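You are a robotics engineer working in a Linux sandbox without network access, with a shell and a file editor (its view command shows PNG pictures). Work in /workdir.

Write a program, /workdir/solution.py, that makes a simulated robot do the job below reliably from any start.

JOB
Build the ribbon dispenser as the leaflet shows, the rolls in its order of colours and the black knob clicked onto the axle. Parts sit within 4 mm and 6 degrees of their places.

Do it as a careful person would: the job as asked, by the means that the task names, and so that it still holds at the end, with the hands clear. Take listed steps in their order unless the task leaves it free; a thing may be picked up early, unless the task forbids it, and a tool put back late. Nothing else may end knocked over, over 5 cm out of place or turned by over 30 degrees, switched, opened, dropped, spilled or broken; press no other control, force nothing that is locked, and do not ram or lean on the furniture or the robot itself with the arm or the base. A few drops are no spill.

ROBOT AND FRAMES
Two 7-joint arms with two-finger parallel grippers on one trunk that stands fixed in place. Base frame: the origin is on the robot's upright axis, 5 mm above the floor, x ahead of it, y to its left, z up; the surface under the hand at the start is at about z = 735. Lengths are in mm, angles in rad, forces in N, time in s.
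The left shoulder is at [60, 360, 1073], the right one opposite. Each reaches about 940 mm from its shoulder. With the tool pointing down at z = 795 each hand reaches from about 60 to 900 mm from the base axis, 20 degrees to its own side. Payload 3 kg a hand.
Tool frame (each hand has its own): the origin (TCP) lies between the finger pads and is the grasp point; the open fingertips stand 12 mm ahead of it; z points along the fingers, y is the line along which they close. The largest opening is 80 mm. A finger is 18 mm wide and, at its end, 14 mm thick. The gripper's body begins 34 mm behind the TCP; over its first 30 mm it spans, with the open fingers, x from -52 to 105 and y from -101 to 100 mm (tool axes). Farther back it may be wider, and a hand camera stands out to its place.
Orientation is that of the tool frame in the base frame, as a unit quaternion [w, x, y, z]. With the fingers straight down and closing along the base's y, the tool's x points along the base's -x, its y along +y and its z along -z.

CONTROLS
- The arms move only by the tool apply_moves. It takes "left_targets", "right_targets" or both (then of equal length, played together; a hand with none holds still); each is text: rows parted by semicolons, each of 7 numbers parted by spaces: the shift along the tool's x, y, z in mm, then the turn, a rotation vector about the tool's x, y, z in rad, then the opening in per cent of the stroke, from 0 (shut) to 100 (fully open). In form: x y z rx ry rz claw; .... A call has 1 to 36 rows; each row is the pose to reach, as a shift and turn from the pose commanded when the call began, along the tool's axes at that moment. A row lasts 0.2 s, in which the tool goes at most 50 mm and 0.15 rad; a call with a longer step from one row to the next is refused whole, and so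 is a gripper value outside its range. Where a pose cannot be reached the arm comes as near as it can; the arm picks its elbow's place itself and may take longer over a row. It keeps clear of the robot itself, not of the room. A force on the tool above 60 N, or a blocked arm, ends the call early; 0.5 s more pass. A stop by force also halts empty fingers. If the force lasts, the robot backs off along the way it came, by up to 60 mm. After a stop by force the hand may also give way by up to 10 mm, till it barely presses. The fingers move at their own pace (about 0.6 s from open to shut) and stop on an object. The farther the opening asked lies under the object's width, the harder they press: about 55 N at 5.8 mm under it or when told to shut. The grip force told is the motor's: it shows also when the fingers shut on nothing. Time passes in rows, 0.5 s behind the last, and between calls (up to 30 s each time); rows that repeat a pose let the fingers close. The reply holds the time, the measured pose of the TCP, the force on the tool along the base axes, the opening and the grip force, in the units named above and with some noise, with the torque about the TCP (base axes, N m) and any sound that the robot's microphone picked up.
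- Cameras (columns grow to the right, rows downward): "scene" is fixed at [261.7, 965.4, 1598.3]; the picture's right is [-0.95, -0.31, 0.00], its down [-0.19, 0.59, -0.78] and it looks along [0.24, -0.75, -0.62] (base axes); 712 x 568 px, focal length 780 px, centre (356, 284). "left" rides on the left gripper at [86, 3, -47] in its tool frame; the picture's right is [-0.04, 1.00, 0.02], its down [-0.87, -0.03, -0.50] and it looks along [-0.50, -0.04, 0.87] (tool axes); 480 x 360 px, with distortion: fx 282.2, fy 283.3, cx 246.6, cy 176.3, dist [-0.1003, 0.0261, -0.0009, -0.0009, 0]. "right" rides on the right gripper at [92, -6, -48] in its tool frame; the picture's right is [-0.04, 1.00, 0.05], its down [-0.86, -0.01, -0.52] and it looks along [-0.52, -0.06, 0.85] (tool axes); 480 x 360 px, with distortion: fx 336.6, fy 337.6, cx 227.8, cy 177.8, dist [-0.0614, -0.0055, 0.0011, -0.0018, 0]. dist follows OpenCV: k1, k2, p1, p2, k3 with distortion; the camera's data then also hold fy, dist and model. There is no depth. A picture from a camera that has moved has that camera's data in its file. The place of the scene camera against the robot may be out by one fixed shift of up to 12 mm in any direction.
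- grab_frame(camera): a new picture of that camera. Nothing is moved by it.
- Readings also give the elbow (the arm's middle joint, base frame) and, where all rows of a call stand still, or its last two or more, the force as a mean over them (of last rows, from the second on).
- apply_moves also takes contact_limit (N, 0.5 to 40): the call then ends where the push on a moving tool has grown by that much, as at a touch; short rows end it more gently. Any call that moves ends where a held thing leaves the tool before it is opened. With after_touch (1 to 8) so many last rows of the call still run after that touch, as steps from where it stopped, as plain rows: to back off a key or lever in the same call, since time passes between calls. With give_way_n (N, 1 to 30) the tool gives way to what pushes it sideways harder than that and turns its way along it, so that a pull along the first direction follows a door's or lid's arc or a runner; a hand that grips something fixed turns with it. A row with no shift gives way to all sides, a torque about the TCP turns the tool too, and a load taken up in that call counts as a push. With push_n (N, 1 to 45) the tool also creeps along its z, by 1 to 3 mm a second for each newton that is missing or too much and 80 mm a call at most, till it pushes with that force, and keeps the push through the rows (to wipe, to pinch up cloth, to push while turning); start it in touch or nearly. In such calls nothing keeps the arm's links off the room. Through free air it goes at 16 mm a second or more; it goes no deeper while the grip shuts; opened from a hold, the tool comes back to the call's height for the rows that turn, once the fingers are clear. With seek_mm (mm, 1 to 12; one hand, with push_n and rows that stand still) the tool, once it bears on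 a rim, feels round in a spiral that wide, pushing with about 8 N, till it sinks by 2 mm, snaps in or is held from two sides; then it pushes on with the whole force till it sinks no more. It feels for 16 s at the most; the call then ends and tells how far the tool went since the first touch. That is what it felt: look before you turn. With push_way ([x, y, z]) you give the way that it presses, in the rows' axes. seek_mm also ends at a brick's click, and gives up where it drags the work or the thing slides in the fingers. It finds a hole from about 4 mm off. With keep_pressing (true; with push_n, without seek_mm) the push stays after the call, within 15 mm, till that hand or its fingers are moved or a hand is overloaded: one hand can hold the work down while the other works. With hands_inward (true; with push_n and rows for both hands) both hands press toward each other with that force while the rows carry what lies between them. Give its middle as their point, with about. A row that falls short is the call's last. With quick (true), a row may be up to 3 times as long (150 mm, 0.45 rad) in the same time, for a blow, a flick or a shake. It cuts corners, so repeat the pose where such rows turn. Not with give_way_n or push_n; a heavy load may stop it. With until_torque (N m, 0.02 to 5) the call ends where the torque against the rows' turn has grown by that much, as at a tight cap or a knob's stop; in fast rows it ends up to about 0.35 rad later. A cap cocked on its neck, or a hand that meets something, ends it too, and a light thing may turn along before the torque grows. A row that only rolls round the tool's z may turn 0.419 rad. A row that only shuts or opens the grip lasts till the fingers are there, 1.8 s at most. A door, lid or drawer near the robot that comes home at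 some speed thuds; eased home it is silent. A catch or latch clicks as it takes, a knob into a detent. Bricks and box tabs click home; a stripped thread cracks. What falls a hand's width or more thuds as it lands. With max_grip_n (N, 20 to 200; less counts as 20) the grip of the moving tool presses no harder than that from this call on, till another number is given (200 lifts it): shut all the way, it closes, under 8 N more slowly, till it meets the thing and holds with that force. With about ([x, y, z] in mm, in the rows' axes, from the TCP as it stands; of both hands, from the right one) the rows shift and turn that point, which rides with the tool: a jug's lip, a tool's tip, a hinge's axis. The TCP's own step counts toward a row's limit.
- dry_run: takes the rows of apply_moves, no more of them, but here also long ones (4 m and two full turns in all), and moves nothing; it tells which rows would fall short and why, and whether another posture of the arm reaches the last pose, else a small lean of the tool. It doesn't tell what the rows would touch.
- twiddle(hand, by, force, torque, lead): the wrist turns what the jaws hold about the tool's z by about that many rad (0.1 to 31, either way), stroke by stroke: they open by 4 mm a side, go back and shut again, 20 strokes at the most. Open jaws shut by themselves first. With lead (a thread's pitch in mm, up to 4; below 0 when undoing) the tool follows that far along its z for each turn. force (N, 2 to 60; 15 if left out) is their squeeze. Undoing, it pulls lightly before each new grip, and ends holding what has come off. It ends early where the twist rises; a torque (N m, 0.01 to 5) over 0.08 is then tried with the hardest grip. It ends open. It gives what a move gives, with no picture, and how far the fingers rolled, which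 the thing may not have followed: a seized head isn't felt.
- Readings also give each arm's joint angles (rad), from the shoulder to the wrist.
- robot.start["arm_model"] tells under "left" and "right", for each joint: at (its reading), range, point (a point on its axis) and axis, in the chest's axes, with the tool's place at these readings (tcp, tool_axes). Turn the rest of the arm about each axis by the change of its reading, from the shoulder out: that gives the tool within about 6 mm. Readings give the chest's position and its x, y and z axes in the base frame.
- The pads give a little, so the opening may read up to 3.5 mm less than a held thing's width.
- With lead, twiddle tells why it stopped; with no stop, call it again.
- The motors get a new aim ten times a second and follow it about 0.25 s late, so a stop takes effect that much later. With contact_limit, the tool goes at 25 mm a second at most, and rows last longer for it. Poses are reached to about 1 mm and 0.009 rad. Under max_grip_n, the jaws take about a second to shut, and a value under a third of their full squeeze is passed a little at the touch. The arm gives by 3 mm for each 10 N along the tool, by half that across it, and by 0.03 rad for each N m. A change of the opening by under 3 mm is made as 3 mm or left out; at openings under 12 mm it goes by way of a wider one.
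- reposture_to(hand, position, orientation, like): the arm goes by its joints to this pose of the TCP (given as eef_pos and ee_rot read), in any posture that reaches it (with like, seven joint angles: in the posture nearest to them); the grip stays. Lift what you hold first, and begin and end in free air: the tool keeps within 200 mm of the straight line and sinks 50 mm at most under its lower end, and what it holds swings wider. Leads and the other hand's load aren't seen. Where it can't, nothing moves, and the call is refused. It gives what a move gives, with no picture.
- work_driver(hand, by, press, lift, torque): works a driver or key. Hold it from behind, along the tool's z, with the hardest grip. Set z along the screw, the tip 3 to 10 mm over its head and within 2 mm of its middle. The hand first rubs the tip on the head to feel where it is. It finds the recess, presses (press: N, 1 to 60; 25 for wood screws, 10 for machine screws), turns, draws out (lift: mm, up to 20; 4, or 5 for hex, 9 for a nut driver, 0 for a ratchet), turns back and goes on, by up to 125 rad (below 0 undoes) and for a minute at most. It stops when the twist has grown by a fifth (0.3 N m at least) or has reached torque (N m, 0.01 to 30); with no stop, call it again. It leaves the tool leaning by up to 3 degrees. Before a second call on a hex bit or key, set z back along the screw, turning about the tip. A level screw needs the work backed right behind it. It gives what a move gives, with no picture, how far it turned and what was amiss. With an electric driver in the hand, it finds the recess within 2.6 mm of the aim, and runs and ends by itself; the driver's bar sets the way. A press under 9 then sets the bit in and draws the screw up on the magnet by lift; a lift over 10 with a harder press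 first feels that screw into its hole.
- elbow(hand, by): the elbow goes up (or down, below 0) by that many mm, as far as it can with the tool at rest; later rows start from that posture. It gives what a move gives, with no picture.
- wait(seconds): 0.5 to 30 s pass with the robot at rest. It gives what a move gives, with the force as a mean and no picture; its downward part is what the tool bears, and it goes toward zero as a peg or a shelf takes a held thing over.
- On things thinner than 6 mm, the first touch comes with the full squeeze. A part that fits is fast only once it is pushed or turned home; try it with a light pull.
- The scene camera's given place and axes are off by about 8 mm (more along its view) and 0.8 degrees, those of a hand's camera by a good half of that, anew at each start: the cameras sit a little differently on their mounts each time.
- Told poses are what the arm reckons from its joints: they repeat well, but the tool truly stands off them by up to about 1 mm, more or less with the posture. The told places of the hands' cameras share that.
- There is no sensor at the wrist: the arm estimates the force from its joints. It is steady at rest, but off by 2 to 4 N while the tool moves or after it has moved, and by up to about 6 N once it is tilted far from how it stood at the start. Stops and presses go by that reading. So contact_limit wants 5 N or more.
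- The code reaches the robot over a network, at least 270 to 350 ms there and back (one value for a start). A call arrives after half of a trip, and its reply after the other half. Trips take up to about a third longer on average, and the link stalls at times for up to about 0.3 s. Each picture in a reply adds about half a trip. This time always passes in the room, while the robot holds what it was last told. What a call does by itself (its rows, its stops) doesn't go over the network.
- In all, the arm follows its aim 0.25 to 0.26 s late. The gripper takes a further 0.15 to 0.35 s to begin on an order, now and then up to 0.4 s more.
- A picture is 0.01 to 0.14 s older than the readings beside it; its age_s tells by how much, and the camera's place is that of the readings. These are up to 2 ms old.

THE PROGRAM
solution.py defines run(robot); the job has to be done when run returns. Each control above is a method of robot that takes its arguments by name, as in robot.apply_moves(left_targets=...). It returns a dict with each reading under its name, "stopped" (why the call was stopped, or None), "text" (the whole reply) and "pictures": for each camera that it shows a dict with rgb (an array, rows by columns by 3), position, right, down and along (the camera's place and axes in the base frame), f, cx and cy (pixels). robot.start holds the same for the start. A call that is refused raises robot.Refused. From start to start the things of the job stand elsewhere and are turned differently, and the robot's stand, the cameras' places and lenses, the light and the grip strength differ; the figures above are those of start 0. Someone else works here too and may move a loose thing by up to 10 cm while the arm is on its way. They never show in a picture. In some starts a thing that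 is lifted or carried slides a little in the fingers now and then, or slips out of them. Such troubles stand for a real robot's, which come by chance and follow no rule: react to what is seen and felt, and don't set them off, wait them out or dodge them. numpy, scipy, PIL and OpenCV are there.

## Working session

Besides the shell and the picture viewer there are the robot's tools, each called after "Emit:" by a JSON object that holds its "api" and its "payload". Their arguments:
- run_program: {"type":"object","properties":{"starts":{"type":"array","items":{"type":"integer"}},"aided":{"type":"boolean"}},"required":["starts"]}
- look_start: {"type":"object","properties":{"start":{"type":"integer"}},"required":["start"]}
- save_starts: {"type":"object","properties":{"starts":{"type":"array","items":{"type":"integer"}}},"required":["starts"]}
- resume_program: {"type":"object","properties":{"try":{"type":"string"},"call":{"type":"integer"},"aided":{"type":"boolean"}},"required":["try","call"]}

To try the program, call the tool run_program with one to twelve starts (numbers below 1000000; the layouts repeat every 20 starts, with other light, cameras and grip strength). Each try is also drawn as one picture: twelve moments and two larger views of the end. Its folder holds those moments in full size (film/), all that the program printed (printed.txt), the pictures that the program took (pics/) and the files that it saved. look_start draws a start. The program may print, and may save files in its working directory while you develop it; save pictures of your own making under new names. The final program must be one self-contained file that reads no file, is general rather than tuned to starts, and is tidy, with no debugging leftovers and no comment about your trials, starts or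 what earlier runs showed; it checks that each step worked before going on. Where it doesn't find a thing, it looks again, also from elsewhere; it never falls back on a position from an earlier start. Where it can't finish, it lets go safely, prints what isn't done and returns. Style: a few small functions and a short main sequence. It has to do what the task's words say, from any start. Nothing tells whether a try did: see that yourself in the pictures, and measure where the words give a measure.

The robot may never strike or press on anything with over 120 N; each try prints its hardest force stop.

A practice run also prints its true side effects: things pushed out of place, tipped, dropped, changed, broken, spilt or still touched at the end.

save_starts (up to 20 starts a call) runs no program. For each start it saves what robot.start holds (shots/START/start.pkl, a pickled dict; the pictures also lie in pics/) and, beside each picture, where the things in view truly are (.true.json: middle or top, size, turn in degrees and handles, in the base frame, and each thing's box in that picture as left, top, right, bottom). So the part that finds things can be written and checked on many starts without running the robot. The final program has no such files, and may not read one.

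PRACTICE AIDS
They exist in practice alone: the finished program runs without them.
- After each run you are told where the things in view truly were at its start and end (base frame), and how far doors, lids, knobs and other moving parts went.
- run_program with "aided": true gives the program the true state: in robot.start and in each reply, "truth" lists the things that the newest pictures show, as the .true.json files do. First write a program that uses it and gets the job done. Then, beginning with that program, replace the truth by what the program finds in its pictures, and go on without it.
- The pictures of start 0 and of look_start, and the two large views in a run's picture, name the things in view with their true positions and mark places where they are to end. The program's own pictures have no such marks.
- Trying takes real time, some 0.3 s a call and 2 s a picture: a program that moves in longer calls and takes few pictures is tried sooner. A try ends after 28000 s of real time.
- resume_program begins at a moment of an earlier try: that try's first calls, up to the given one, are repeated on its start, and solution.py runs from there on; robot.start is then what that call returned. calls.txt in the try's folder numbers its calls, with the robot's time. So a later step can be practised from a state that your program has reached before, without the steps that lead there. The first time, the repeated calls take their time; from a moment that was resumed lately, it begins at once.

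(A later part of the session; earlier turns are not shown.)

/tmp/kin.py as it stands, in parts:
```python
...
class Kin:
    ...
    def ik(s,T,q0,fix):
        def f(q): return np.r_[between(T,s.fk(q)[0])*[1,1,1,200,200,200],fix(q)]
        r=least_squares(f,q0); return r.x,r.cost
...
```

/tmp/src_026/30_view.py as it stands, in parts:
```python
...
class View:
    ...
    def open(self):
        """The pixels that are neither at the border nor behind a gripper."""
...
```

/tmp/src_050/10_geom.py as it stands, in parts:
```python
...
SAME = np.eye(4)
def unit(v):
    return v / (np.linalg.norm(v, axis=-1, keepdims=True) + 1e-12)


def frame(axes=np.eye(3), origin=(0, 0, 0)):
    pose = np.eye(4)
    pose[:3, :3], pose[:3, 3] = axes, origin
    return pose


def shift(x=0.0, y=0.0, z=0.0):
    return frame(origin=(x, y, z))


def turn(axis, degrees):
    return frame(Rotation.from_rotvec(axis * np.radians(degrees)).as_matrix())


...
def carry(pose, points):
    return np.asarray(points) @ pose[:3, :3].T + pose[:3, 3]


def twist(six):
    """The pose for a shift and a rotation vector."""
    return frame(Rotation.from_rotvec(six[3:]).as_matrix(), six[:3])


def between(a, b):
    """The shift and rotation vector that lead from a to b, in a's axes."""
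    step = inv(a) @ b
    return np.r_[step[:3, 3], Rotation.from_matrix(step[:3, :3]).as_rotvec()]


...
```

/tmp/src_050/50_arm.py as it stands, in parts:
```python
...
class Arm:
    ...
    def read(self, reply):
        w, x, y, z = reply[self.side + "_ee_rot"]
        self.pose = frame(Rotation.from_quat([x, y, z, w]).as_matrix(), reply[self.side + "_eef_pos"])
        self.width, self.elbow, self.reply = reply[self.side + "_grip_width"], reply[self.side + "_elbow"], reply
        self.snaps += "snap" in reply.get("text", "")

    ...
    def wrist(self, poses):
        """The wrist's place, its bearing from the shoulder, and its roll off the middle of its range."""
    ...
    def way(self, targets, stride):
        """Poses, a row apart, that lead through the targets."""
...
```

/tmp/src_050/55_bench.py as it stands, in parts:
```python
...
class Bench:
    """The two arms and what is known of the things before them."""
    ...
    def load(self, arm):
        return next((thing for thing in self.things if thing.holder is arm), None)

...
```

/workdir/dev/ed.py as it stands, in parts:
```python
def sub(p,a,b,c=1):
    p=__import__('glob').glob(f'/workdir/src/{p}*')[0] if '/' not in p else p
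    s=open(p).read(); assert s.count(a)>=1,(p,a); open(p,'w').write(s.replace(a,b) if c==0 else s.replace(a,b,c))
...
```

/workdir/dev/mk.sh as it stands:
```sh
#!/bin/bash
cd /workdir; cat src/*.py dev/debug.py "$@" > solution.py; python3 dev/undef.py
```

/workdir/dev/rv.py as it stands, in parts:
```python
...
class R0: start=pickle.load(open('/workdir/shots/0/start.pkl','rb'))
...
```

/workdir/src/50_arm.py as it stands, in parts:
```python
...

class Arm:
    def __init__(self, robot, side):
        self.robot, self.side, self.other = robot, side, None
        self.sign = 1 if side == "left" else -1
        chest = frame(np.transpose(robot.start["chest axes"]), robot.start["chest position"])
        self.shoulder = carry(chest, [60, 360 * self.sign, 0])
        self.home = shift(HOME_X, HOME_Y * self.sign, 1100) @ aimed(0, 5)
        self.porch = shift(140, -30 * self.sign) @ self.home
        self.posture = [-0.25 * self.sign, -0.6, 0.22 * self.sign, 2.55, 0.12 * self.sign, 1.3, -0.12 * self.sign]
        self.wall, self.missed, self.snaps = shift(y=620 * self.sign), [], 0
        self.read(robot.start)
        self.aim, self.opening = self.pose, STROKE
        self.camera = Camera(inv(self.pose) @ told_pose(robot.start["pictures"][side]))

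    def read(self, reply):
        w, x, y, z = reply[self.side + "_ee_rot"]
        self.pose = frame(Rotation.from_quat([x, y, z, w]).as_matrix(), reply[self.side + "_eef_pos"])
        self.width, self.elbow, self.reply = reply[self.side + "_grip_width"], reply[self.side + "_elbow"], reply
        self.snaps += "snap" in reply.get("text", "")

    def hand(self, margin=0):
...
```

View /workdir/runs/050_start160/film.png

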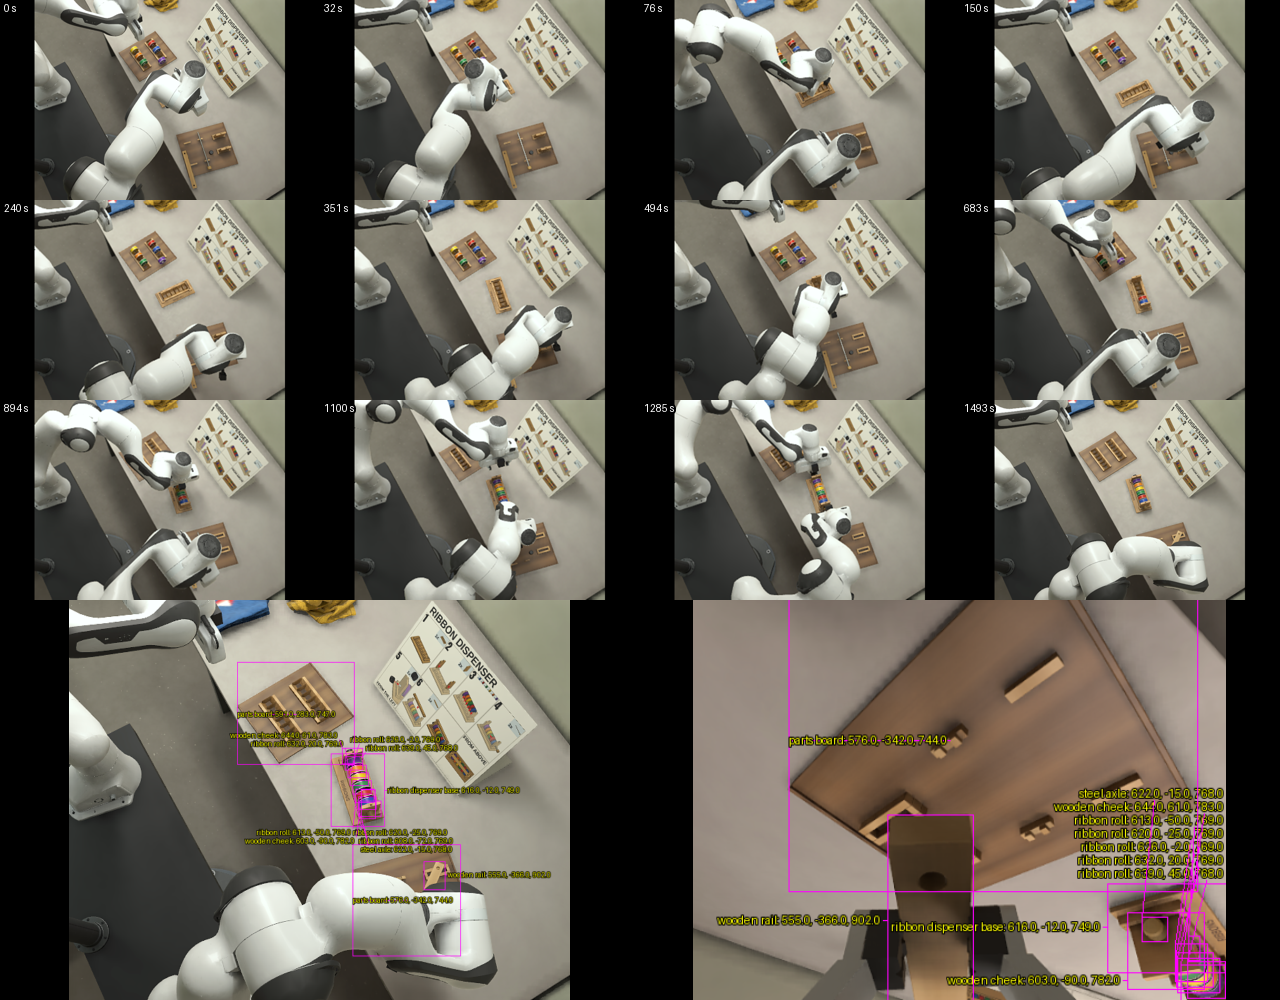

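```bash
cd /workdir && cat dev/debug.py | head -60; cat dev/rv.py; cat dev/res.py
```

```text
# ================= development hooks
import pickle, time, os, sys, json
np.set_printoptions(precision=2, suppress=True, linewidth=250)
DBG = dict(calls=0, truth=[], n=0, shots=[], bench=None, clock=0)
def desc(a, T):
    yaw = heading(T[:3, 1]) - 90; l = turn(Z, -yaw) @ T
    return f"{a.side[0]}({T[0,3]:.0f},{T[1,3]:.0f},{T[2,3]:.0f} y{yaw:.0f} l{np.degrees(np.arctan2(l[2,0],-l[0,0])):.0f} d{np.linalg.norm(a.wrist(T)[0]-a.shoulder):.0f} r{a.wrist(T)[2]:.0f})"
def fmt(v):
    if isinstance(v, Move): return f"w{v.width} {desc(v.arm,v.start)}>{desc(v.arm,v.end)}" + (" via" if v.lies is not None else "")
    if isinstance(v, Body): return f"{v.name} s{v.support:.2f}" + (f" e{truth_error(v)}" if DBG["truth"] and isinstance(v, Part) else "")
    if isinstance(v, np.ndarray) and v.shape == (6,): return str(np.r_[v[:3], np.degrees(v[3:])].round(1))
    if isinstance(v, (float, np.floating)): return "%.2f" % v
    if isinstance(v, tuple): return "(" + " ".join(map(fmt, v)) + ")"
    return str(v)
def log(*a):
    if isinstance(a[-1], list) and isinstance(a[-1][0], View):
        b, views, a = a[1], a[-1], a[:-1]
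        if a[0] == "find": a += (b.score, b.pose[:3, 3].round(1), b.pose[:3, 0])
        if a[0] != "find" or not a[2] or a[3] not in (230, 300): overlay(a[0] + " " + b.name, [b], [v for v in views if v.shows(b.pose[:3, 3])] or views, DBG["bench"].things)
    with open("log.txt", "a") as f: f.write(f"[{DBG['calls']} {DBG['clock']:.0f}s] " + " ".join(map(fmt, a)) + "\n")
class Spy:
    def __init__(self, robot): self.r = robot; self.start = robot.start; self.Refused = robot.Refused
    def __getattr__(self, name):
        f = getattr(self.r, name)
        def call(**k):
            DBG["calls"] += 1
            try: r = f(**k)
            except self.Refused as e: log("   REFUSED", name, str(e)[:150]); raise
            DBG["clock"] = r.get("clock", DBG["clock"])
            if name == "grab_frame":
                DBG["truth"] = r.get("truth", []); b = DBG["bench"]
                DBG["shots"].append((DBG["calls"], k["camera"], [(a.pose, a.width) for a in b.arms], DBG["truth"], state(b) if hasattr(b, "parts") else None))
            elif name == "dry_run":
                if "every row" not in r["text"]: log("   dry:", r["text"][:260].replace("\n", " "))
            else:
                if DBG["bench"].right.room(r.get("right_elbow", [0, 0, 0])) < 160: log("   ELBOW", name, DBG["bench"].right.room(r["right_elbow"]), r["right_elbow"], r["right_eef_pos"], r["right_joint angles"][:3])
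                extra = [l for l in r["text"].split("\n") if not l.startswith(("left_", "right_", "clock", "chest", "left joints", "right joints"))]
                if r["stopped"] or "reach" in r["text"] or any(w in r["text"].lower() for w in ("leant", "click", "thud", "heard", "microphone")) or "push_n" in k: log("   move:", {x: y for x, y in k.items() if "targets" not in x and x != "push_way"}, " | ".join(extra).replace("the commanded pose now lies on the row's line, as far along as the tool got", "").replace("the force on the tool changed by as much as was asked", "touch").replace("the commanded pose is now the measured one", "=measured")[:420], *[s[0] + str(np.r_[r[s + "_wrist_force"], r[s + "_ft_torque"]]) + str(np.round(r[s + "_eef_pos"])) for s in ("left", "right") if s + "_targets" in k or "push_n" in k])
            return r
        return call
_init = Bench.__init__
def _binit(self, robot): _init(self, Spy(robot)); DBG["bench"] = self
Bench.__init__ = _binit
def truth_error(p):
    ts = [t for t in DBG["truth"] if p.name.split()[-1] in t["name"]]
    c = p.corners; own = (p.shape.corners.max(0) + p.shape.corners.min(0)) / 2
    return min((carry(p.pose, own) - t["centre"] for t in ts), key=np.linalg.norm).round(1) if ts else None
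def overlay(tag, bodies, views, others):
    ims = []
    for v in views[:4]:
        im = cv2.resize(np.uint8(np.clip(v.image[..., ::-1] * 190, 0, 255)), None, fx=1.6, fy=1.6, interpolation=cv2.INTER_CUBIC)
        for b in bodies:
            P, _, m, w = sight(b, v, {*bodies, *others} - {b}, 2)
            if len(P):
                for p, e, w1 in zip(v.project(P), m, w): cv2.circle(im, tuple((((p + .5) * 1.6 - .5) * 8).astype(int)), 5, (255, 0, 0) if w1 < .3 else (0, 255, 0) if abs(e) < .8 else (0, 0, 255), -1, cv2.LINE_AA, 3)
        ims.append(im[::-1, ::-1])
    if len(ims) == 3: ims.append(ims[0] * 0)
    DBG["n"] += 1
exec(open('/workdir/dev/common.py').read())
import json
class R0: start=pickle.load(open('/workdir/shots/0/start.pkl','rb'))
_d=open('/workdir/dev/debug.py').read(); exec(_d[_d.index('def restore'):_d.index('_run0 = run')]); exec(_d[_d.index('def desc'):_d.index('def log')])
def log(*a): print(*map(fmt,a))
class Run:
    def __init__(s,name,call=None):
        s.dir=f'/workdir/runs/{name}'; s.ck,s.shots=pickle.load(open(s.dir+'/ck.pkl','rb'))[:2]
        s.files=[f for f in sorted(glob.glob(s.dir+'/pics/*.png'),key=lambda f:int(f.split('/')[-1].split('_')[0])) if '/000_' not in f]
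        s.at(call or min(s.ck))
    def at(s,call):
        s.b=Bench(R0); s.parts=restore(s.b,s.ck[max([k for k in s.ck if k<=call] or [min(s.ck)])]); return s.b
    def views(s,a,b=None):
        out=[]
        for (c,side,hs,*_),f in zip(s.shots,s.files):
            if a<=c<=(b or a):
                assert side in f
                pic=json.load(open(f[:-4]+'.json')); pic['rgb']=cv2.imread(f)[...,::-1]
                v=View(pic,getattr(s.b,side).camera,[Body(hand_shape(round(w),3),p) for p,w in (hs[::-1] if side=='right' else hs)]); v.rgb,v.call,v.side,v.hs=pic['rgb'],c,side,hs; out.append(v)
        return out
def crop(v,bodies,others,half=30,sc=6,at=None):
    im=draw(v,bodies,sc,others)[::-1,::-1]; raw=draw(v,[],sc)[::-1,::-1]
    c=(v.project(bodies[0].pose[:3,3] if at is None else at)*sc).astype(int); h=half*sc
    cut=lambda m: cv2.getRectSubPix(np.ascontiguousarray(m),(2*h,2*h),(float(c[0]),float(c[1])))[::-1,::-1]
    g=lambda m: np.uint8(255*(m/255.)**0.6)
    return g(cut(im))
exec(_d[_d.index('def truth_error'):_d.index('def overlay')]); DBG=dict(truth=[])
def moment(r,call):
    st=[s for s in r.shots if s[0]<=call][-1]; r.b=b=Bench(R0); r.parts=restore(b,st[4]); DBG['truth']=st[3]
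    for a,(p,w) in zip(b.arms,st[2]): a.pose,a.width=p,w
    return b,r.parts
# res.py rundir call : build a solution that restores the state at that checkpoint
import sys,pickle,base64,os
ck=pickle.load(open(f'/workdir/runs/{sys.argv[1]}/ck.pkl','rb'))[0]; st=ck[int(sys.argv[2])]
open('/tmp/res_tail.py','w').write(f'''
import base64
_ST = pickle.loads(base64.b64decode({base64.b64encode(pickle.dumps(st))!r}))
def survey(bench):
    bench.parts = restore(bench, _ST)
    return bench.parts
DBG["calls"] = {sys.argv[2]}
_run = run
def run(robot):
    robot.start["pictures"] = {{s: dict(right=X, down=Y, along=Z, position=X) for s in ("left", "right")}}
    _run(robot)
''')
os.system('/workdir/dev/mk.sh '+' '.join(sys.argv[3:4])+' /tmp/res_tail.py')
```

```bash
cd /workdir && python3 - <<'E'
import pickle,json
s=pickle.load(open('shots/0/start.pkl','rb'))
m=s['arm_model']['right']
print(json.dumps(m)[:1500])
E
cat /tmp/elb.py; ls runs/049*; head -c 2500 runs/049*/log.txt; sed -n 660,672p runs/050_start160/calls.txt | cut -c1-260
```

```text
{"at": [0.2536, -0.15603, 0.08988, 2.28795, 0.01641, 1.00932, 0.33371], "range": [[-2.86234, 2.86234], [-1.72788, 1.72788], [-2.86234, 2.86234], [0.10472, 3.03687], [-2.86234, 2.86234], [-0.57596, 3.12414], [-3.64774, 2.07694]], "point": [[60.0, -360.0, 0.0], [60.0, -360.0, 0.0], [12.5, -372.3, 312.2], [89.2, -344.8, 324.9], [437.3, -222.7, 190.2], [437.3, -222.7, 190.2], [520.5, -193.9, 83.2]], "axis": [[0.0, 0.0, 1.0], [-0.2509, 0.968, 0.0], [-0.1504, -0.039, 0.9879], [-0.3357, 0.9419, -0.0139], [0.7997, 0.2772, -0.5326], [-0.3275, 0.9448, -0.0001], [-0.0002, -0.0002, -1.0]], "slides": [false, false, false, false, false, false, false], "tcp": [520.5, -193.9, -16.8], "tool_axes": [[-1.0, 0.0001, 0.0002], [0.0001, 1.0, -0.0002], [-0.0002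, -0.0002, -1.0]]}

def run(robot):
    b = Bench(robot); a = b.right; rng = np.random.default_rng(int(np.asarray(robot.start["pictures"]["left"]["rgb"], np.int64).sum()) % 100000); data = []
    for arm in b.arms: arm.wall = shift(y=1000 * arm.sign)
    b.park(*b.arms); t0 = time.time()
    while len(data) < 110:
        T = shift(rng.uniform(380, 500), rng.uniform(-480, -100), 790) @ turn(carry(turn(Z, rng.uniform(-100, 100)), Y), -rng.uniform(0, 45)) @ aimed(rng.uniform(-60, 130))
        if not np.isfinite(a.strain(T)) or carry(T, b.bulk(a))[:, 2].min() < 770: continue
        up = shift(z=100) @ T
        try:
            if not a.reaches(up, T): continue
            rec = []
            for goal in (up, T, up):
                q0, start, poses = a.reply["right_joint angles"], a.aim, a.way([goal], 1)
                ok = a.send(poses[:36])
                rec.append((q0, start, poses[:36], a.reply["right_joint angles"], a.elbow, ok))
            data.append((T, rec)); pickle.dump(data, open("elb.pkl", "wb"))
            a.move(a.home); a.reposture(a.home, a.posture)
        except robot.Refused as e:
            a.reposture(a.home, a.posture)
runs/049_start11:
calls.txt
elb.pkl
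film
film.png
pics
printed.txt
solution.py

runs/049_start131:
calls.txt
elb.pkl
film
film.png
log.txt
pics
printed.txt
solution.py

runs/049_start151:
calls.txt
elb.pkl
film
film.png
pics
printed.txt
solution.py
[175 305s]    move: {} right hand out of reach, approached as far as the arm can: row 2 (row 2: joint 1, 6 at its end (1 is at the shoulder); short by 9.0 mm and 0.0 rad) r[ 0.5  -0.5  -1.2   0.1   0.01 -0.01][ 402. -181.  833.]
[176 306s]    move: {} right hand out of reach, approached as far as the arm can: row 2 (row 2: the arm would meet the robot's body; short by 12.0 mm and 0.0 rad) r[ 1.1  -1.5  -1.4   0.33  0.19  0.11][ 400. -181.  878.]
[493 851s]    move: {} right hand out of reach, approached as far as the arm can: row 2 (row 2: joint 6 at its end (1 is at the shoulder); short by 12.0 mm and 0.0 rad) r[ 1.6  -2.2  -2.1   0.39  0.14  0.11][ 444. -360.  835.]
660 1341.7 s apply_moves
661 1342.0 s grab_frame
662 1348.4 s dry_run
663 1352.9 s apply_moves
664 1353.2 s grab_frame
665 1355.7 s apply_moves
666 1357.5 s elbow
667 1360.0 s apply_moves
668 1361.8 s apply_moves
669 1363.5 s apply_moves
670 1365.1 s apply_moves
671 1366.1 s apply_moves
672 1366.5 s dry_run
```

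```bash
cd /workdir && cat src/40_parts.py
```

```text
# ---------------------------------------------------------------- parts and how they can be held

PLAY = 13.0
SPINS = [turn(X, angle) for angle in range(0, 360, 15)]
HALF_TURN = turn(Z, 180)
LEANS = (-90, -60, -45, -30, -15, 0, 15, 30, 45, 60, 90)


@functools.lru_cache(maxsize=None)
def hand_points(width):
    """Points on the gripper as it closes on a thing of this width; the corners come first."""
    wide, shut = hand_shape(width + PLAY), hand_shape(width)
    lattice = np.mgrid[-52.5:111:4.5, -103.5:104:4.5, -59.2:12:4.5].reshape(3, -1).T
    skin = lattice[np.abs(wide.depth(lattice) - 2.25) < 2.25]
    return np.float32(np.vstack([wide.corners, wide.edges[::3, :3], shut.edges[shut.edges[:, 2] > 9, :3], skin]))


def grasps(width, points, yaws, leans):
    """Tool poses in a part's frame, with the width to close on and a cost that prefers the first points."""
    return [(shift(*point) @ aimed(yaw, lean), width, 0.7 * rank)
            for (rank, point), yaw, lean in itertools.product(enumerate(points), yaws, leans)]


class Fixture(Body):
    """One of the large things that stand level on the table."""

    rests, leeway, round = (SAME,), LEVEL, False

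    def __init__(self, name, shape, guess):
        super().__init__(shape, shift(*guess))
        self.name = name


class Part(Body):
    """A part of the kit.

    rests: the ways it can lie, the usual one first
    leanings: the ways it may be propped against something after a fall
    twins: the turns that leave it looking the same
    landmark: the point of it that shows best
    tipping: how far it may be tilted when it is let go
    seat: its pose in the dispenser
    way_in, lead: along which direction of the dispenser it is put in, and from how far off
    entry, asides: the poses, against the seat, through which it gets there, and how they are varied if it does not
    caught: so near the end of its way it is past every rim
    snug: it has little play in its seat
    watched: along which directions the other hand looks at it when it is held
    """

    rests, leanings, leeway, twins, landmark, tipping = (SAME,), (), LOOSE, (SAME,), np.zeros(3), 0
    way_in, lead, caught, snug, watched, needs_snap = -Z, 0, 5.5, True, [(X, -X)], False

    def __init__(self, name, shape, scale, holds, seat=(0, 0, 0)):
        super().__init__(shape.scaled(scale))
        self.name, self.seat, self.lead = name, shift(*np.multiply(seat, scale)), self.lead * scale
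        self.entry = [shift(*(-short * self.way_in)) for short in (self.lead, -1)]
        self.asides = [SAME] + [shift(*carry(turn(self.way_in, 60 * k), 1.8 * Y)) for k in (0, 2, 4, 3, 5, 1)]
        self.width, self.stays, self.move, self.done = 0, (), None, False
        self.points, self.round = np.float32(self.shape.edges[:, :3]), len(self.twins) >= len(SPINS)
        holds = [(frame(pose[:3, :3], scale * pose[:3, 3]), round(scale * width), cost) for pose, width, cost in holds]
        self.grasps = [g for g in holds if self.shape.depth(carry(g[0], hand_points(g[1] + 4))).max() < -1]

    def settle(self, relief):
        """Take out a tilt that is too small to tell, the meaningless spin of a round part, and any sinking in."""
        axes = self.pose[:3, :3]
        upright = axes[:, np.argmax(np.abs(axes[2]))]
        tilt = np.cross(upright, Z) * np.sign(upright[2])
        if np.ptp(np.cross(tilt, self.corners)[:, 2]) < 4:
            axes = Rotation.from_rotvec(tilt).as_matrix() @ axes
        if self.round and abs(axes[2, 0]) < 0.99:
            level = unit(np.cross(Z, axes[:, 0]))
            axes = np.c_[axes[:, 0], level, np.cross(axes[:, 0], level)]
        pose = frame(axes, self.pose[:3, 3])
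        self.pose = shift(z=np.clip(-relief.lean.gaps(pose[None], self.points).min(), 0, 2)) @ pose


class Base(Part):
    leeway, watched = LEVEL, [(Y, -Y)]

    def __init__(self, scale):
        holds = grasps(59.8, [(0, 0, z) for z in (24.5, 26, 28)], (0, 180), range(-30, 31, 15))
        super().__init__("base", base_shape(), scale, holds)


class Cheek(Part):
    """It is laid askew against the end divider, dipped in with one corner, pushed to the slot's end, set upright."""

    rests, twins, lead = (SAME, turn(Y, 90), turn(X, 90)), (SAME, HALF_TURN), 23
    leanings = [turn(Y, tilt) @ turn(X, spin) for tilt in (25, 45, 65) for spin in (0, 90, 180, 270)]

    def __init__(self, scale, end):
        holds = (grasps(9.8, [(0, 0, 22), (0, -14, 24), (0, 14, 24), (0, -20, 28), (0, 20, 28)], (-90, 90), LEANS)
                 + grasps(55.8, [(0, 0, 22), (-11.5, 0, 20), (11.5, 0, 20)], (0, 180), LEANS))
        seat = (end * SLOT_X, 0, FLOOR_Z + CHEEK_HEIGHT / 2)
        super().__init__("left cheek" if end < 0 else "right cheek", cheek_shape(), scale, holds, seat)
        corner = shift(0, 27.9 * scale, -36 * scale)
        steps = ((0.7, -2.5, 23, 6, 0.75), (0.7, -2.5, 17, 6, 0.75),
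                 (-1.7, -2.5, 14.5, 6, 0.75), (-1.7, -2.5, 8.5, 6, 0.75),
                 (-1.3, 1.6, 8.5, 6, -0.2), (-1.3, 1.6, 7.5, 0, -0.2), (-1.1, 1, -1, 0, -0.2))
        self.entry = [shift(end * x, y, z * scale) @ turn(Z, -end * skew) @ corner @ turn(X, -tilt) @ inv(corner)
                      for x, y, z, tilt, skew in steps]
        self.asides = [turn(Z, end * skew) for skew in (0, -0.4, 0.4, -0.8, 0.8)]


class Roll(Part):
    rests, twins, tipping, lead = (SAME, turn(Y, 90)), SPINS + [HALF_TURN @ spin for spin in SPINS], 8, 30
    leanings, snug = (turn(Y, 30), turn(Y, 60)), False

    def __init__(self, scale, colour, pocket):
        leans = (-90, -65, -43, -35, -25, -17, -10, 0, 10, 17, 25, 35, 43, 65, 90)
        holds = grasps(50, [(0, 0, 4), (0, 0, 7), (-6, 0, 4), (6, 0, 4)], [0], leans)
        seat = ((pocket - 2.5) * PITCH, 0, AXLE_Z)
        super().__init__(list(HUES)[colour] + " roll", roll_shape(colour), scale, holds, seat)


class Axle(Part):
    twins, way_in, lead, watched, landmark = SPINS, -X, 206, [(Y, -Y), (-Z,)], 95 * X
    leanings = turn(Y, 20), turn(Y, -20)

    def __init__(self, scale):
        holds = (grasps(22, [(98, 0, z) for z in (0, 2, 4, 6)], (0, 180), (-25, -12, 0, 15, 25, 40))
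                 + grasps(8, [(x, 0, z) for z in (3, 6, 8) for x in (10, 40, 70, -20)], (0, 180), (-20, 0, 20)))
        super().__init__("axle", axle_shape(), scale, holds, (0.7, 0, AXLE_Z))
        self.asides = [SAME, shift(z=2.5)]


class Knob(Part):
    rests, twins, tipping, way_in, lead = (turn(Y, 90), SAME, turn(Y, -90)), SPINS, 17, X, 22
    watched, needs_snap = [(-X - Y, -X + Y)], True

    def __init__(self, scale):
        points = [(-4, 0, 3), (-4, 0, 5), (-7.5, 0, 0), (-7.5, 0, 4.5), (7.5, 0, 3)]
        holds = grasps(22, points, (0, 180), (-75, -60, -52, -42, -25, 0, 25, 35, 45, 65, 90))
        super().__init__("knob", knob_shape(), scale, holds, (-100.2, 0, AXLE_Z))


class Rail(Part):
    rests, twins, lead = (SAME, turn(X, 90)), (SAME, HALF_TURN, turn(X, 180), turn(Y, 180)), 20
    leanings, watched, caught = [turn(Y, 20) @ rest for rest in rests], [(Y, -Y)], 8

    def __init__(self, scale):
        points = [(x, 0, z) for z in (3, 6, 9, 11.5, 13.5) for x in sorted(range(-90, 91, 15), key=abs)]
        holds = grasps(21.8, points, [0], (0, -20, 20))
        super().__init__("rail", rail_shape(), scale, holds, (0, 0, FLOOR_Z + CHEEK_HEIGHT + 5.9))
```

```bash
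cd /workdir && ls /tmp/*.py -t | head -12; cat > /tmp/ik.py <<'E'
exec(open('/workdir/dev/rv.py').read())
np.set_printoptions(precision=2,suppress=True,linewidth=200)
m=R0.start['arm_model']['right']; chest=frame(np.transpose(R0.start["chest axes"]), R0.start["chest position"])
AT,PT,AX,RG=[np.array(m[k]) for k in('at','point','axis','range')]; AX=unit(AX)
T0=frame(np.transpose(m['tool_axes']),m['tcp'])
def fk(q):
    T=chest.copy(); ps=[];ax=[]
    for a,p,d in zip(AX,PT,q-AT):
        ps.append(carry(T,p)); ax.append(T[:3,:3]@a)
        T=T@shift(*p)@turn(a,np.degrees(d))@shift(*-p)
    T=T@T0; ps=np.array(ps); ax=np.array(ax)
    return T,np.vstack([np.cross(ax,T[:3,3]-ps).T/1000,ax.T]),ps
def err(T,G): return np.r_[(G[:3,3]-T[:3,3])/1000,Rotation.from_matrix(G[:3,:3]@T[:3,:3].T).as_rotvec()]
def follow_path(q,poses):
    q=np.array(q,float)
    for G in poses:
        for _ in range(3):
            T,J,_=fk(q); q+=np.linalg.pinv(J)@err(T,G)
    return q
D=[d for f in glob.glob('/workdir/runs/049*/elb.pkl') for d in pickle.load(open(f,'rb'))]
b=Bench(R0);a=b.right
E
cat > /tmp/ik1.py <<'E'
exec(open('/tmp/ik.py').read())
rows=[]
for T,rec in D[:330:3]:
    q0,s,poses,q1,el,ok=rec[1]
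    q=follow_path(q0,poses)
    rows.append((np.linalg.norm(a.wrist(T)[0]-a.shoulder),q0,q1,np.array(q1)-q,np.array(el)-fk(q)[2][3]))
for r in sorted(rows,key=lambda r:r[0])[::3]: print('%.0f'%r[0],np.array(r[1]),np.array(r[2]),r[4].round())
E
python3 /tmp/ik1.py
```

```text
/tmp/final_050.py
/tmp/k7.py
/tmp/k6.py
/tmp/k5.py
/tmp/elb.py
/tmp/k4.py
/tmp/k3.py
/tmp/kin.py
/tmp/m1.py
/tmp/c4.py
/tmp/c3.py
/tmp/h1.py
240 [ 0.28 -0.28 -0.04  3.    0.1   0.27  0.64] [ 0.54  0.24 -0.04  2.75  1.55  0.01 -0.55] [-19.  52.   1.]
250 [ 0.14 -0.29 -0.33  2.94 -0.46  0.5  -0.11] [ 0.11  0.17 -0.35  2.88 -0.69  0.09  0.1 ] [ 0. -0.  0.]
254 [ 0.65 -0.18 -0.41  2.98 -0.11  0.03 -0.64] [ 1.01  0.33 -0.48  2.61  2.13  0.14 -2.52] [-45.  83.  -1.]
258 [ 0.02 -0.27 -0.16  2.93  0.07  0.49  0.8 ] [ 0.09  0.16 -0.08  2.86  0.66  0.15  0.35] [-0. -3.  1.]
262 [ 0.44 -0.26 -0.65  2.9  -0.6   0.36 -1.43] [ 0.27  0.23 -0.36  2.88 -0.15 -0.08 -1.71] [-1. -2.  1.]
266 [ 0.23 -0.22 -0.45  2.91 -0.36  0.32 -0.3 ] [ 0.02  0.22 -0.11  2.87  0.16 -0.08 -0.67] [-1. -3.  1.]
267 [ 0.9  -0.31 -0.98  2.93  0.09  0.23 -1.39] [ 2.15 -0.41 -2.21  2.86  0.3  -0.13 -1.65] [-1. -2. -1.]
270 [ 0.   -0.23 -0.08  2.89 -0.18  0.48  0.84] [-0.01  0.18 -0.12  2.85 -0.38  0.12  1.01] [1. 0. 0.]
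275 [ 0.58 -0.26 -0.8   2.88 -0.24  0.38 -1.3 ] [ 0.78  0.31 -0.67  2.72  1.27  0.26 -2.42] [-2. 26. -5.]
279 [-0.34 -0.14  0.11  2.84 -0.79  0.27  1.49] [ 0.74  0.43 -0.94  2.78 -0.74 -0.16  1.61] [ 22. 127. -16.]
283 [ 0.28 -0.23 -0.66  2.85 -0.26  0.49 -0.85] [ 0.21  0.23 -0.38  2.79  0.62  0.17 -1.49] [ -3. -13.   2.]
285 [ 0.63 -0.16 -0.66  2.86  0.3   0.21 -0.69] [ 0.81  0.35 -0.63  2.62  1.63  0.31 -1.74] [  3. -11.   3.]
290 [-0.24 -0.1   0.42  2.77 -1.11  0.33  1.59] [-0.95  0.56  1.07  2.62 -1.83  0.77  2.06] [   9. -111.  -35.]
294 [ 0.47 -0.09 -0.45  2.85  0.18  0.1  -0.2 ] [ 0.57  0.36 -0.34  2.54  1.79  0.11 -1.56] [-10.  37.  -2.]
296 [ 0.52 -0.11 -0.11  2.82 -0.18  0.28 -0.08] [ 0.57  0.27 -0.18  2.77 -0.32 -0.05  0.05] [-1.  0.  1.]
298 [ 0.46 -0.15 -0.19  2.79 -0.41  0.57 -0.57] [ 0.45  0.21 -0.22  2.74 -0.59  0.26 -0.38] [0. 0. 0.]
302 [ 0.36 -0.14 -0.71  2.79  0.19  0.37 -0.67] [ 0.37  0.32 -0.53  2.63  1.26  0.31 -1.49] [-1. -9.  1.]
307 [ 1.04 -0.32 -1.24  2.77  0.07  0.54 -2.2 ] [ 1.98 -0.42 -2.21  2.74  0.01  0.24 -2.24] [ -4. -15.  -5.]
309 [ 0.45 -0.08 -0.18  2.77  0.26  0.33  0.02] [ 0.39  0.29  0.01  2.65  0.94  0.09 -0.55] [0. 0. 0.]
311 [ 0.63 -0.1  -0.06  2.76 -0.22  0.49 -0.42] [ 0.63  0.24 -0.11  2.72 -0.39  0.18 -0.27] [ 0. -1. -0.]
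315 [ 0.02 -0.1  -0.25  2.74 -0.12  0.49  0.61] [-0.01  0.25 -0.18  2.72  0.07  0.17  0.48] [ 0. -1.  0.]
317 [ 0.54 -0.12 -0.75  2.73 -0.19  0.5  -1.71] [ 0.41  0.29 -0.46  2.68  0.58  0.23 -2.27] [-1. -6.  1.]
320 [ 0.14 -0.09  0.15  2.72 -0.19  0.53  1.24] [ 0.17  0.25  0.06  2.68 -0.51  0.25  1.5 ] [-0.  1.  0.]
322 [ 0.46 -0.09 -0.13  2.71 -0.33  0.58 -0.33] [ 0.46  0.25 -0.16  2.68 -0.47  0.29 -0.19] [ 1. -0. -1.]
325 [ 0.39 -0.07  0.07  2.71 -0.08  0.5   0.53] [ 0.41  0.26  0.02  2.68 -0.23  0.2   0.65] [0. 1. 0.]
329 [ 0.33 -0.03 -0.46  2.72  0.03  0.3  -0.53] [ 0.08  0.33 -0.08  2.63  0.67  0.04 -1.03] [-0. -6.  0.]
330 [ 0.62 -0.04 -0.49  2.69  0.41  0.41 -1.  ] [ 0.52  0.32 -0.28  2.57  1.09  0.28 -1.56] [ 1. -4.  1.]
332 [ 0.44 -0.06 -0.29  2.68 -0.19  0.55 -0.58] [ 0.41  0.27 -0.24  2.67 -0.07  0.24 -0.64] [ 0. -2.  0.]
334 [ 0.53 -0.05 -0.29  2.68 -0.1   0.5  -0.87] [ 0.48  0.28 -0.2   2.65  0.1   0.21 -1.01] [ 0. -2.  0.]
340 [ 0.66 -0.03 -0.37  2.66 -0.04  0.52 -1.12] [ 0.59  0.29 -0.24  2.63  0.25  0.24 -1.33] [ 1. -3.  0.]
344 [0.47 0.01 0.07 2.62 0.76 0.49 0.85] [0.44 0.33 0.15 2.52 1.11 0.31 0.48] [ 1. -2. -1.]
347 [ 0.64  0.01 -0.26  2.64  0.33  0.41 -0.81] [ 0.56  0.33 -0.08  2.56  0.81  0.2  -1.21] [ 0. -1. -0.]
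354 [ 0.44  0.02 -0.11  2.62 -0.21  0.45 -0.06] [ 0.45  0.33 -0.14  2.58 -0.29  0.17  0.02] [ 1.  0. -0.]
359 [ 0.74  0.03 -0.95  2.6   0.19  0.55 -2.57] [ 0.54  0.41 -0.62  2.52  0.85  0.42 -3.05] [ 1. -2.  0.]
366 [ 0.7   0.05 -0.23  2.58  0.06  0.42 -1.18] [ 0.61  0.35 -0.09  2.55  0.26  0.17 -1.32] [ 2. -2. -0.]
379 [0.53 0.07 0.04 2.53 0.03 0.54 0.26] [0.53 0.35 0.04 2.51 0.02 0.28 0.26] [ 1. -0. -0.]
385 [ 0.6   0.07 -0.22  2.51 -0.19  0.6  -1.26] [ 0.6   0.35 -0.22  2.49 -0.13  0.35 -1.27] [-1.  3. -0.]
```

```bash
cd /workdir && cat /tmp/kin.py | head -40; echo ----; cat /tmp/k5.py | head -30; cat > /tmp/ik2.py <<'E'
exec(open('/tmp/ik.py').read())
def fine(s,poses,n):
    out=[]
    for p,g in zip([s,*poses],poses):
        out+=[p@twist(between(p,g)*k/n) for k in range(1,n+1)]
    return out
def fp(q,poses,it,lam=0):
    q=np.array(q,float)
    for G in poses:
        for _ in range(it):
            T,J,_=fk(q); q+=J.T@np.linalg.solve(J@J.T+lam**2*np.eye(6),err(T,G))
    return q
for n,it,lam in ((1,3,0),(2,2,0),(6,1,0),(2,4,0.03),(1,8,0.05)):
    E=[]
    for T,rec in D[:330:2]:
        q0,s,poses,q1,el,ok=rec[1]
        q=fp(q0,fine(s,poses,n)+poses[-1:],it,lam); E.append(np.linalg.norm(np.array(el)-fk(q)[2][3]))
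    print(n,it,lam,np.percentile(E,[50,75,90,95,98,100]).round())
E
python3 /tmp/ik2.py
```

```text
from scipy.optimize import least_squares
class Kin:
    def __init__(s,start,side):
        s.m=m={k:np.array(v,float) for k,v in start['arm_model'][side].items()}; s.chest=frame(np.transpose(start['chest axes']),start['chest position'])
    def fk(s,q):
        m=s.m; T=s.chest; P=[]; A=[]
        for a,p,d in zip(m['axis'],m['point'],np.array(q)-m['at']):
            P.append(carry(T,p)); A.append(T[:3,:3]@a); T=T@shift(*p)@turn(unit(a),np.degrees(d))@shift(*-p)
        return T@frame(Rotation.from_matrix(m['tool_axes'].T).as_matrix(),m['tcp']),np.array(P),np.array(A)
    def ik(s,T,q0,fix):
        def f(q): return np.r_[between(T,s.fk(q)[0])*[1,1,1,200,200,200],fix(q)]
        r=least_squares(f,q0); return r.x,r.cost
    def jac(s,q):
        T,P,A=s.fk(q); return np.r_[np.cross(A,T[:3,3]-P).T/1000,A.T]
----
exec(open('/workdir/dev/rv.py').read()); exec(open('/tmp/kin.py').read())
b=Bench(R0); a=b.right
def q6(a,T):
    place=a.wrist(T)[0]-a.shoulder; d=np.linalg.norm(place); h=unit(place*[1,1,0])
    slope=np.degrees(np.arcsin(-place[2]/d)+np.arccos(min(1,(d*d+47624)/(785.6*d))))+12.1
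    return np.degrees(np.arctan2(-T[2,2],T[:3,2]@h))-slope, np.degrees(np.arcsin(T[:3,2]@np.cross(Z,h)))*a.sign,d,place[1]
D=sum([pickle.load(open(f,'rb')) for f in glob.glob('/workdir/runs/049*/elb.pkl')],[])
R=np.array([(*q6(a,T),a.wrist(T)[2],*[-r[4][1]-360 for r in rec],all(r[5] for r in rec),*rec[1][3]) for T,rec in D])
if __name__=='__main__':
  print(len(R),np.percentile(R[:,5:8].max(1),[0,25,50,75,90,95,100]))
  print('q6 side d wy roll | out up, down, up | ok | q')
  for r in R[np.argsort(-R[:,5:8].max(1))][:32]: print(r[:5].round().astype(int),r[5:8].round().astype(int),int(r[8]),r[9:].round(1))
  for lo,hi in ((-60,-25),(-25,-15),(-15,-5),(-5,5),(5,15),(15,60)):
    print(lo,hi,[ (lambda m:f'{m.sum():3d}:{R[m,5:8].max(initial=-99):4.0f}')((R[:,0]>=lo)&(R[:,0]<hi)&(R[:,1]>=s)&(R[:,1]<t)) for s,t in((-60,-25),(-25,-15),(-15,-6),(-6,0),(0,6),(6,15),(15,60))])
1 3 0 [  2.   5.  16.  37.  85. 503.]
2 2 0 [  2.   3.  10.  31.  92. 340.]
6 1 0 [  1.   3.   7.  27.  95. 338.]
2 4 0.03 [  1.   2.   9.  28.  95. 339.]
1 8 0.05 [  1.   3.   8.  25.  94. 340.]
```

```bash
cd /workdir && cat dev/ed.py && cat > /tmp/ed1.py <<'E'
exec(open('/workdir/dev/ed.py').read())
sub('50','''class Arm:
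    def __init__(self, robot, side):
''','''class Linkage:
    """An arm's joints. Told to move the tool, the arm turns them as little as it can."""

    def __init__(self, model, chest):
        self.at, self.range = np.array(model["at"]), np.transpose(model["range"])
        self.points, self.axes = carry(chest, model["point"]), unit(model["axis"] @ chest[:3, :3].T)
        self.tool = chest @ frame(np.transpose(model["tool_axes"]), model["tcp"])

    def step(self, joints, goal):
        """Joint angles that bring the tool nearer to a goal, and the elbow's place before that."""
        link, points, axes = SAME, [], []
        turns = Rotation.from_rotvec(self.axes * (joints - self.at)[:, None]).as_matrix()
        for point, axis, turned in zip(self.points, self.axes, turns):
            link = link @ frame(turned, point - turned @ point)
            points.append(carry(link, point))
            axes.append(link[:3, :3] @ axis)
        tool = link @ self.tool
        effects = np.hstack([np.cross(axes, tool[:3, 3] - points) @ tool[:3, :3], axes @ tool[:3, :3]])
        return joints + np.clip(between(tool, goal) @ np.linalg.pinv(effects), -0.5, 0.5), points[3]

    def course(self, joints, poses):
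        """The joint angles and the elbow's places while the tool goes through poses."""
        states = [(joints, None)]
        for pose in np.repeat(poses, [6] + [2] * (len(poses) - 1), axis=0):
            states.append(self.step(states[-1][0], pose))
        return map(np.array, zip(*states[6:]))


class Arm:
    def __init__(self, robot, side):
''')
sub('50','''        self.shoulder = carry(chest, [60, 360 * self.sign, 0])
''','''        self.linkage = Linkage(robot.start["arm_model"][side], chest)
        self.shoulder = self.linkage.points[1]
''')
sub('50','''        self.snaps += "snap" in reply.get("text", "")
''','''        self.joints = np.array(reply[self.side + "_joint angles"], float)
        self.snaps += "snap" in reply.get("text", "")
''')
E
python3 /tmp/ed1.py; cat dev/common.py | head -20; cat > /tmp/ik3.py <<'E'
exec(open('/tmp/ik.py').read())
import time
print(a.shoulder,b.left.shoulder)
for stride in (1,0.5):
  E=[];t=time.time();n=0
  for T,rec in D:
    for q0,s,poses,q1,el,ok in rec:
        a.aim=s; P=[s]+a.way([poses[-1]],stride); n+=len(P)
        Q,L=a.linkage.course(np.array(q0),P)
        margin=np.minimum(Q-a.linkage.range[0],a.linkage.range[1]-Q).min()
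        E.append((np.linalg.norm(el-L[-1]),L[:,1].min()-el[1],margin,np.abs(np.diff(Q,axis=0)).max(),ok))
  E=np.array(E); print(stride,np.percentile(E[:,0],[50,75,90,95,98,100]).round(),(time.time()-t)/n)
  print(E[np.argsort(-E[:,1])[:14]].round(2))
E
python3 /tmp/ik3.py
```

```text
def sub(p,a,b,c=1):
    p=__import__('glob').glob(f'/workdir/src/{p}*')[0] if '/' not in p else p
    s=open(p).read(); assert s.count(a)>=1,(p,a); open(p,'w').write(s.replace(a,b) if c==0 else s.replace(a,b,c))
def cut(p,a,b,new):
    p=__import__('glob').glob(f'/workdir/src/{p}*')[0] if '/' not in p else p
    s=open(p).read(); i=s.index(a); j=s.index(b,i+1) if b else len(s); open(p,'w').write(s[:i]+new+s[j:])
import glob,pickle,time,sys,os
os.environ['OMP_NUM_THREADS']='1'; os.environ['OPENBLAS_NUM_THREADS']='1'
for f in sorted(glob.glob('/workdir/src/*.py')): exec(compile(open(f).read(),f,'exec'))
cv2.setNumThreads(1)
np.set_printoptions(precision=2,suppress=True,linewidth=200)
def load(path):
    sh,tr=pickle.load(open(path+'/shots.pkl','rb'))
    cams={'left':Camera(None),'right':Camera(None)}; vs=[]
    for tag,side,pic,hs in sh:
        if side=='right': hs=hs[::-1]
        v=View(pic,cams[side],[Body(hand_shape(round(w),3),p) for p,w in hs]); v.tag,v.side,v.rgb=tag,side,pic['rgb']; vs.append(v)
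    return vs,tr,cams
def draw(v,bodies,sc=2,others=()):
    im=cv2.resize(np.ascontiguousarray(v.rgb[...,::-1]),None,fx=sc,fy=sc,interpolation=cv2.INTER_CUBIC)
    v.sway=getattr(v,'last_sway',v.sway)
    for b in bodies:
        P,_,m,w=sight(b,v,{*bodies,*others}-{b},2)
        if len(P):
          for p,e,w1 in zip(v.project(P),m,w): cv2.circle(im,tuple((((p+.5)*sc-.5)*8).astype(int)),5,(255,0,0) if w1<.3 else (0,255,0) if abs(e)<.8 else (0,0,255),-1,cv2.LINE_AA,3)
    v.sway=np.zeros(6)
[  60.1 -360.  1072.8] [  60.1  360.  1072.8]
1 [  3.   6.  15.  23.  66. 353.] 0.0005380287356375898
[[115.54 110.13  -0.11   0.29   1.  ]
 [112.62 106.1   -0.21   0.38   1.  ]
 [ 68.11  66.24  -0.19   0.5    1.  ]
 [ 59.39  52.22  -0.27   0.5    1.  ]
 [ 39.67  37.03  -0.1    0.47   1.  ]
 [ 91.6   21.97  -0.18   0.5    1.  ]
 [ 22.11  20.76  -0.05   0.36   1.  ]
 [ 21.82  20.69   0.03   0.32   1.  ]
 [ 26.47  20.5    0.28   0.5    1.  ]
 [ 18.77  15.28   0.25   0.48   1.  ]
 [ 20.19  15.09   0.04   0.5    1.  ]
 [ 17.84  14.9    0.39   0.27   1.  ]
 [ 21.23  14.74   0.03   0.5    1.  ]
 [ 18.93  14.36   0.06   0.5    1.  ]]
0.5 [  2.   3.   8.  14.  48. 350.] 0.0004783233641178108
[[117.23 111.7   -0.1    0.17   1.  ]
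 [114.21 107.79  -0.2    0.23   1.  ]
 [ 69.27  67.35  -0.17   0.3    1.  ]
 [ 62.18  54.93  -0.25   0.41   1.  ]
 [ 43.96  41.63  -0.06   0.28   1.  ]
 [ 31.    28.1    0.16   0.5    1.  ]
 [ 24.39  22.5   -0.04   0.21   1.  ]
 [ 19.73  16.66   0.28   0.32   1.  ]
 [ 16.34  15.64   0.08   0.5    1.  ]
 [ 14.86  13.12   0.04   0.5    1.  ]
 [ 12.23  11.99   0.04   0.22   1.  ]
 [ 11.11  10.88   0.07   0.23   1.  ]
 [ 15.94  10.82   0.01   0.5    1.  ]
 [ 11.2   10.11   0.26   0.29   1.  ]]
```

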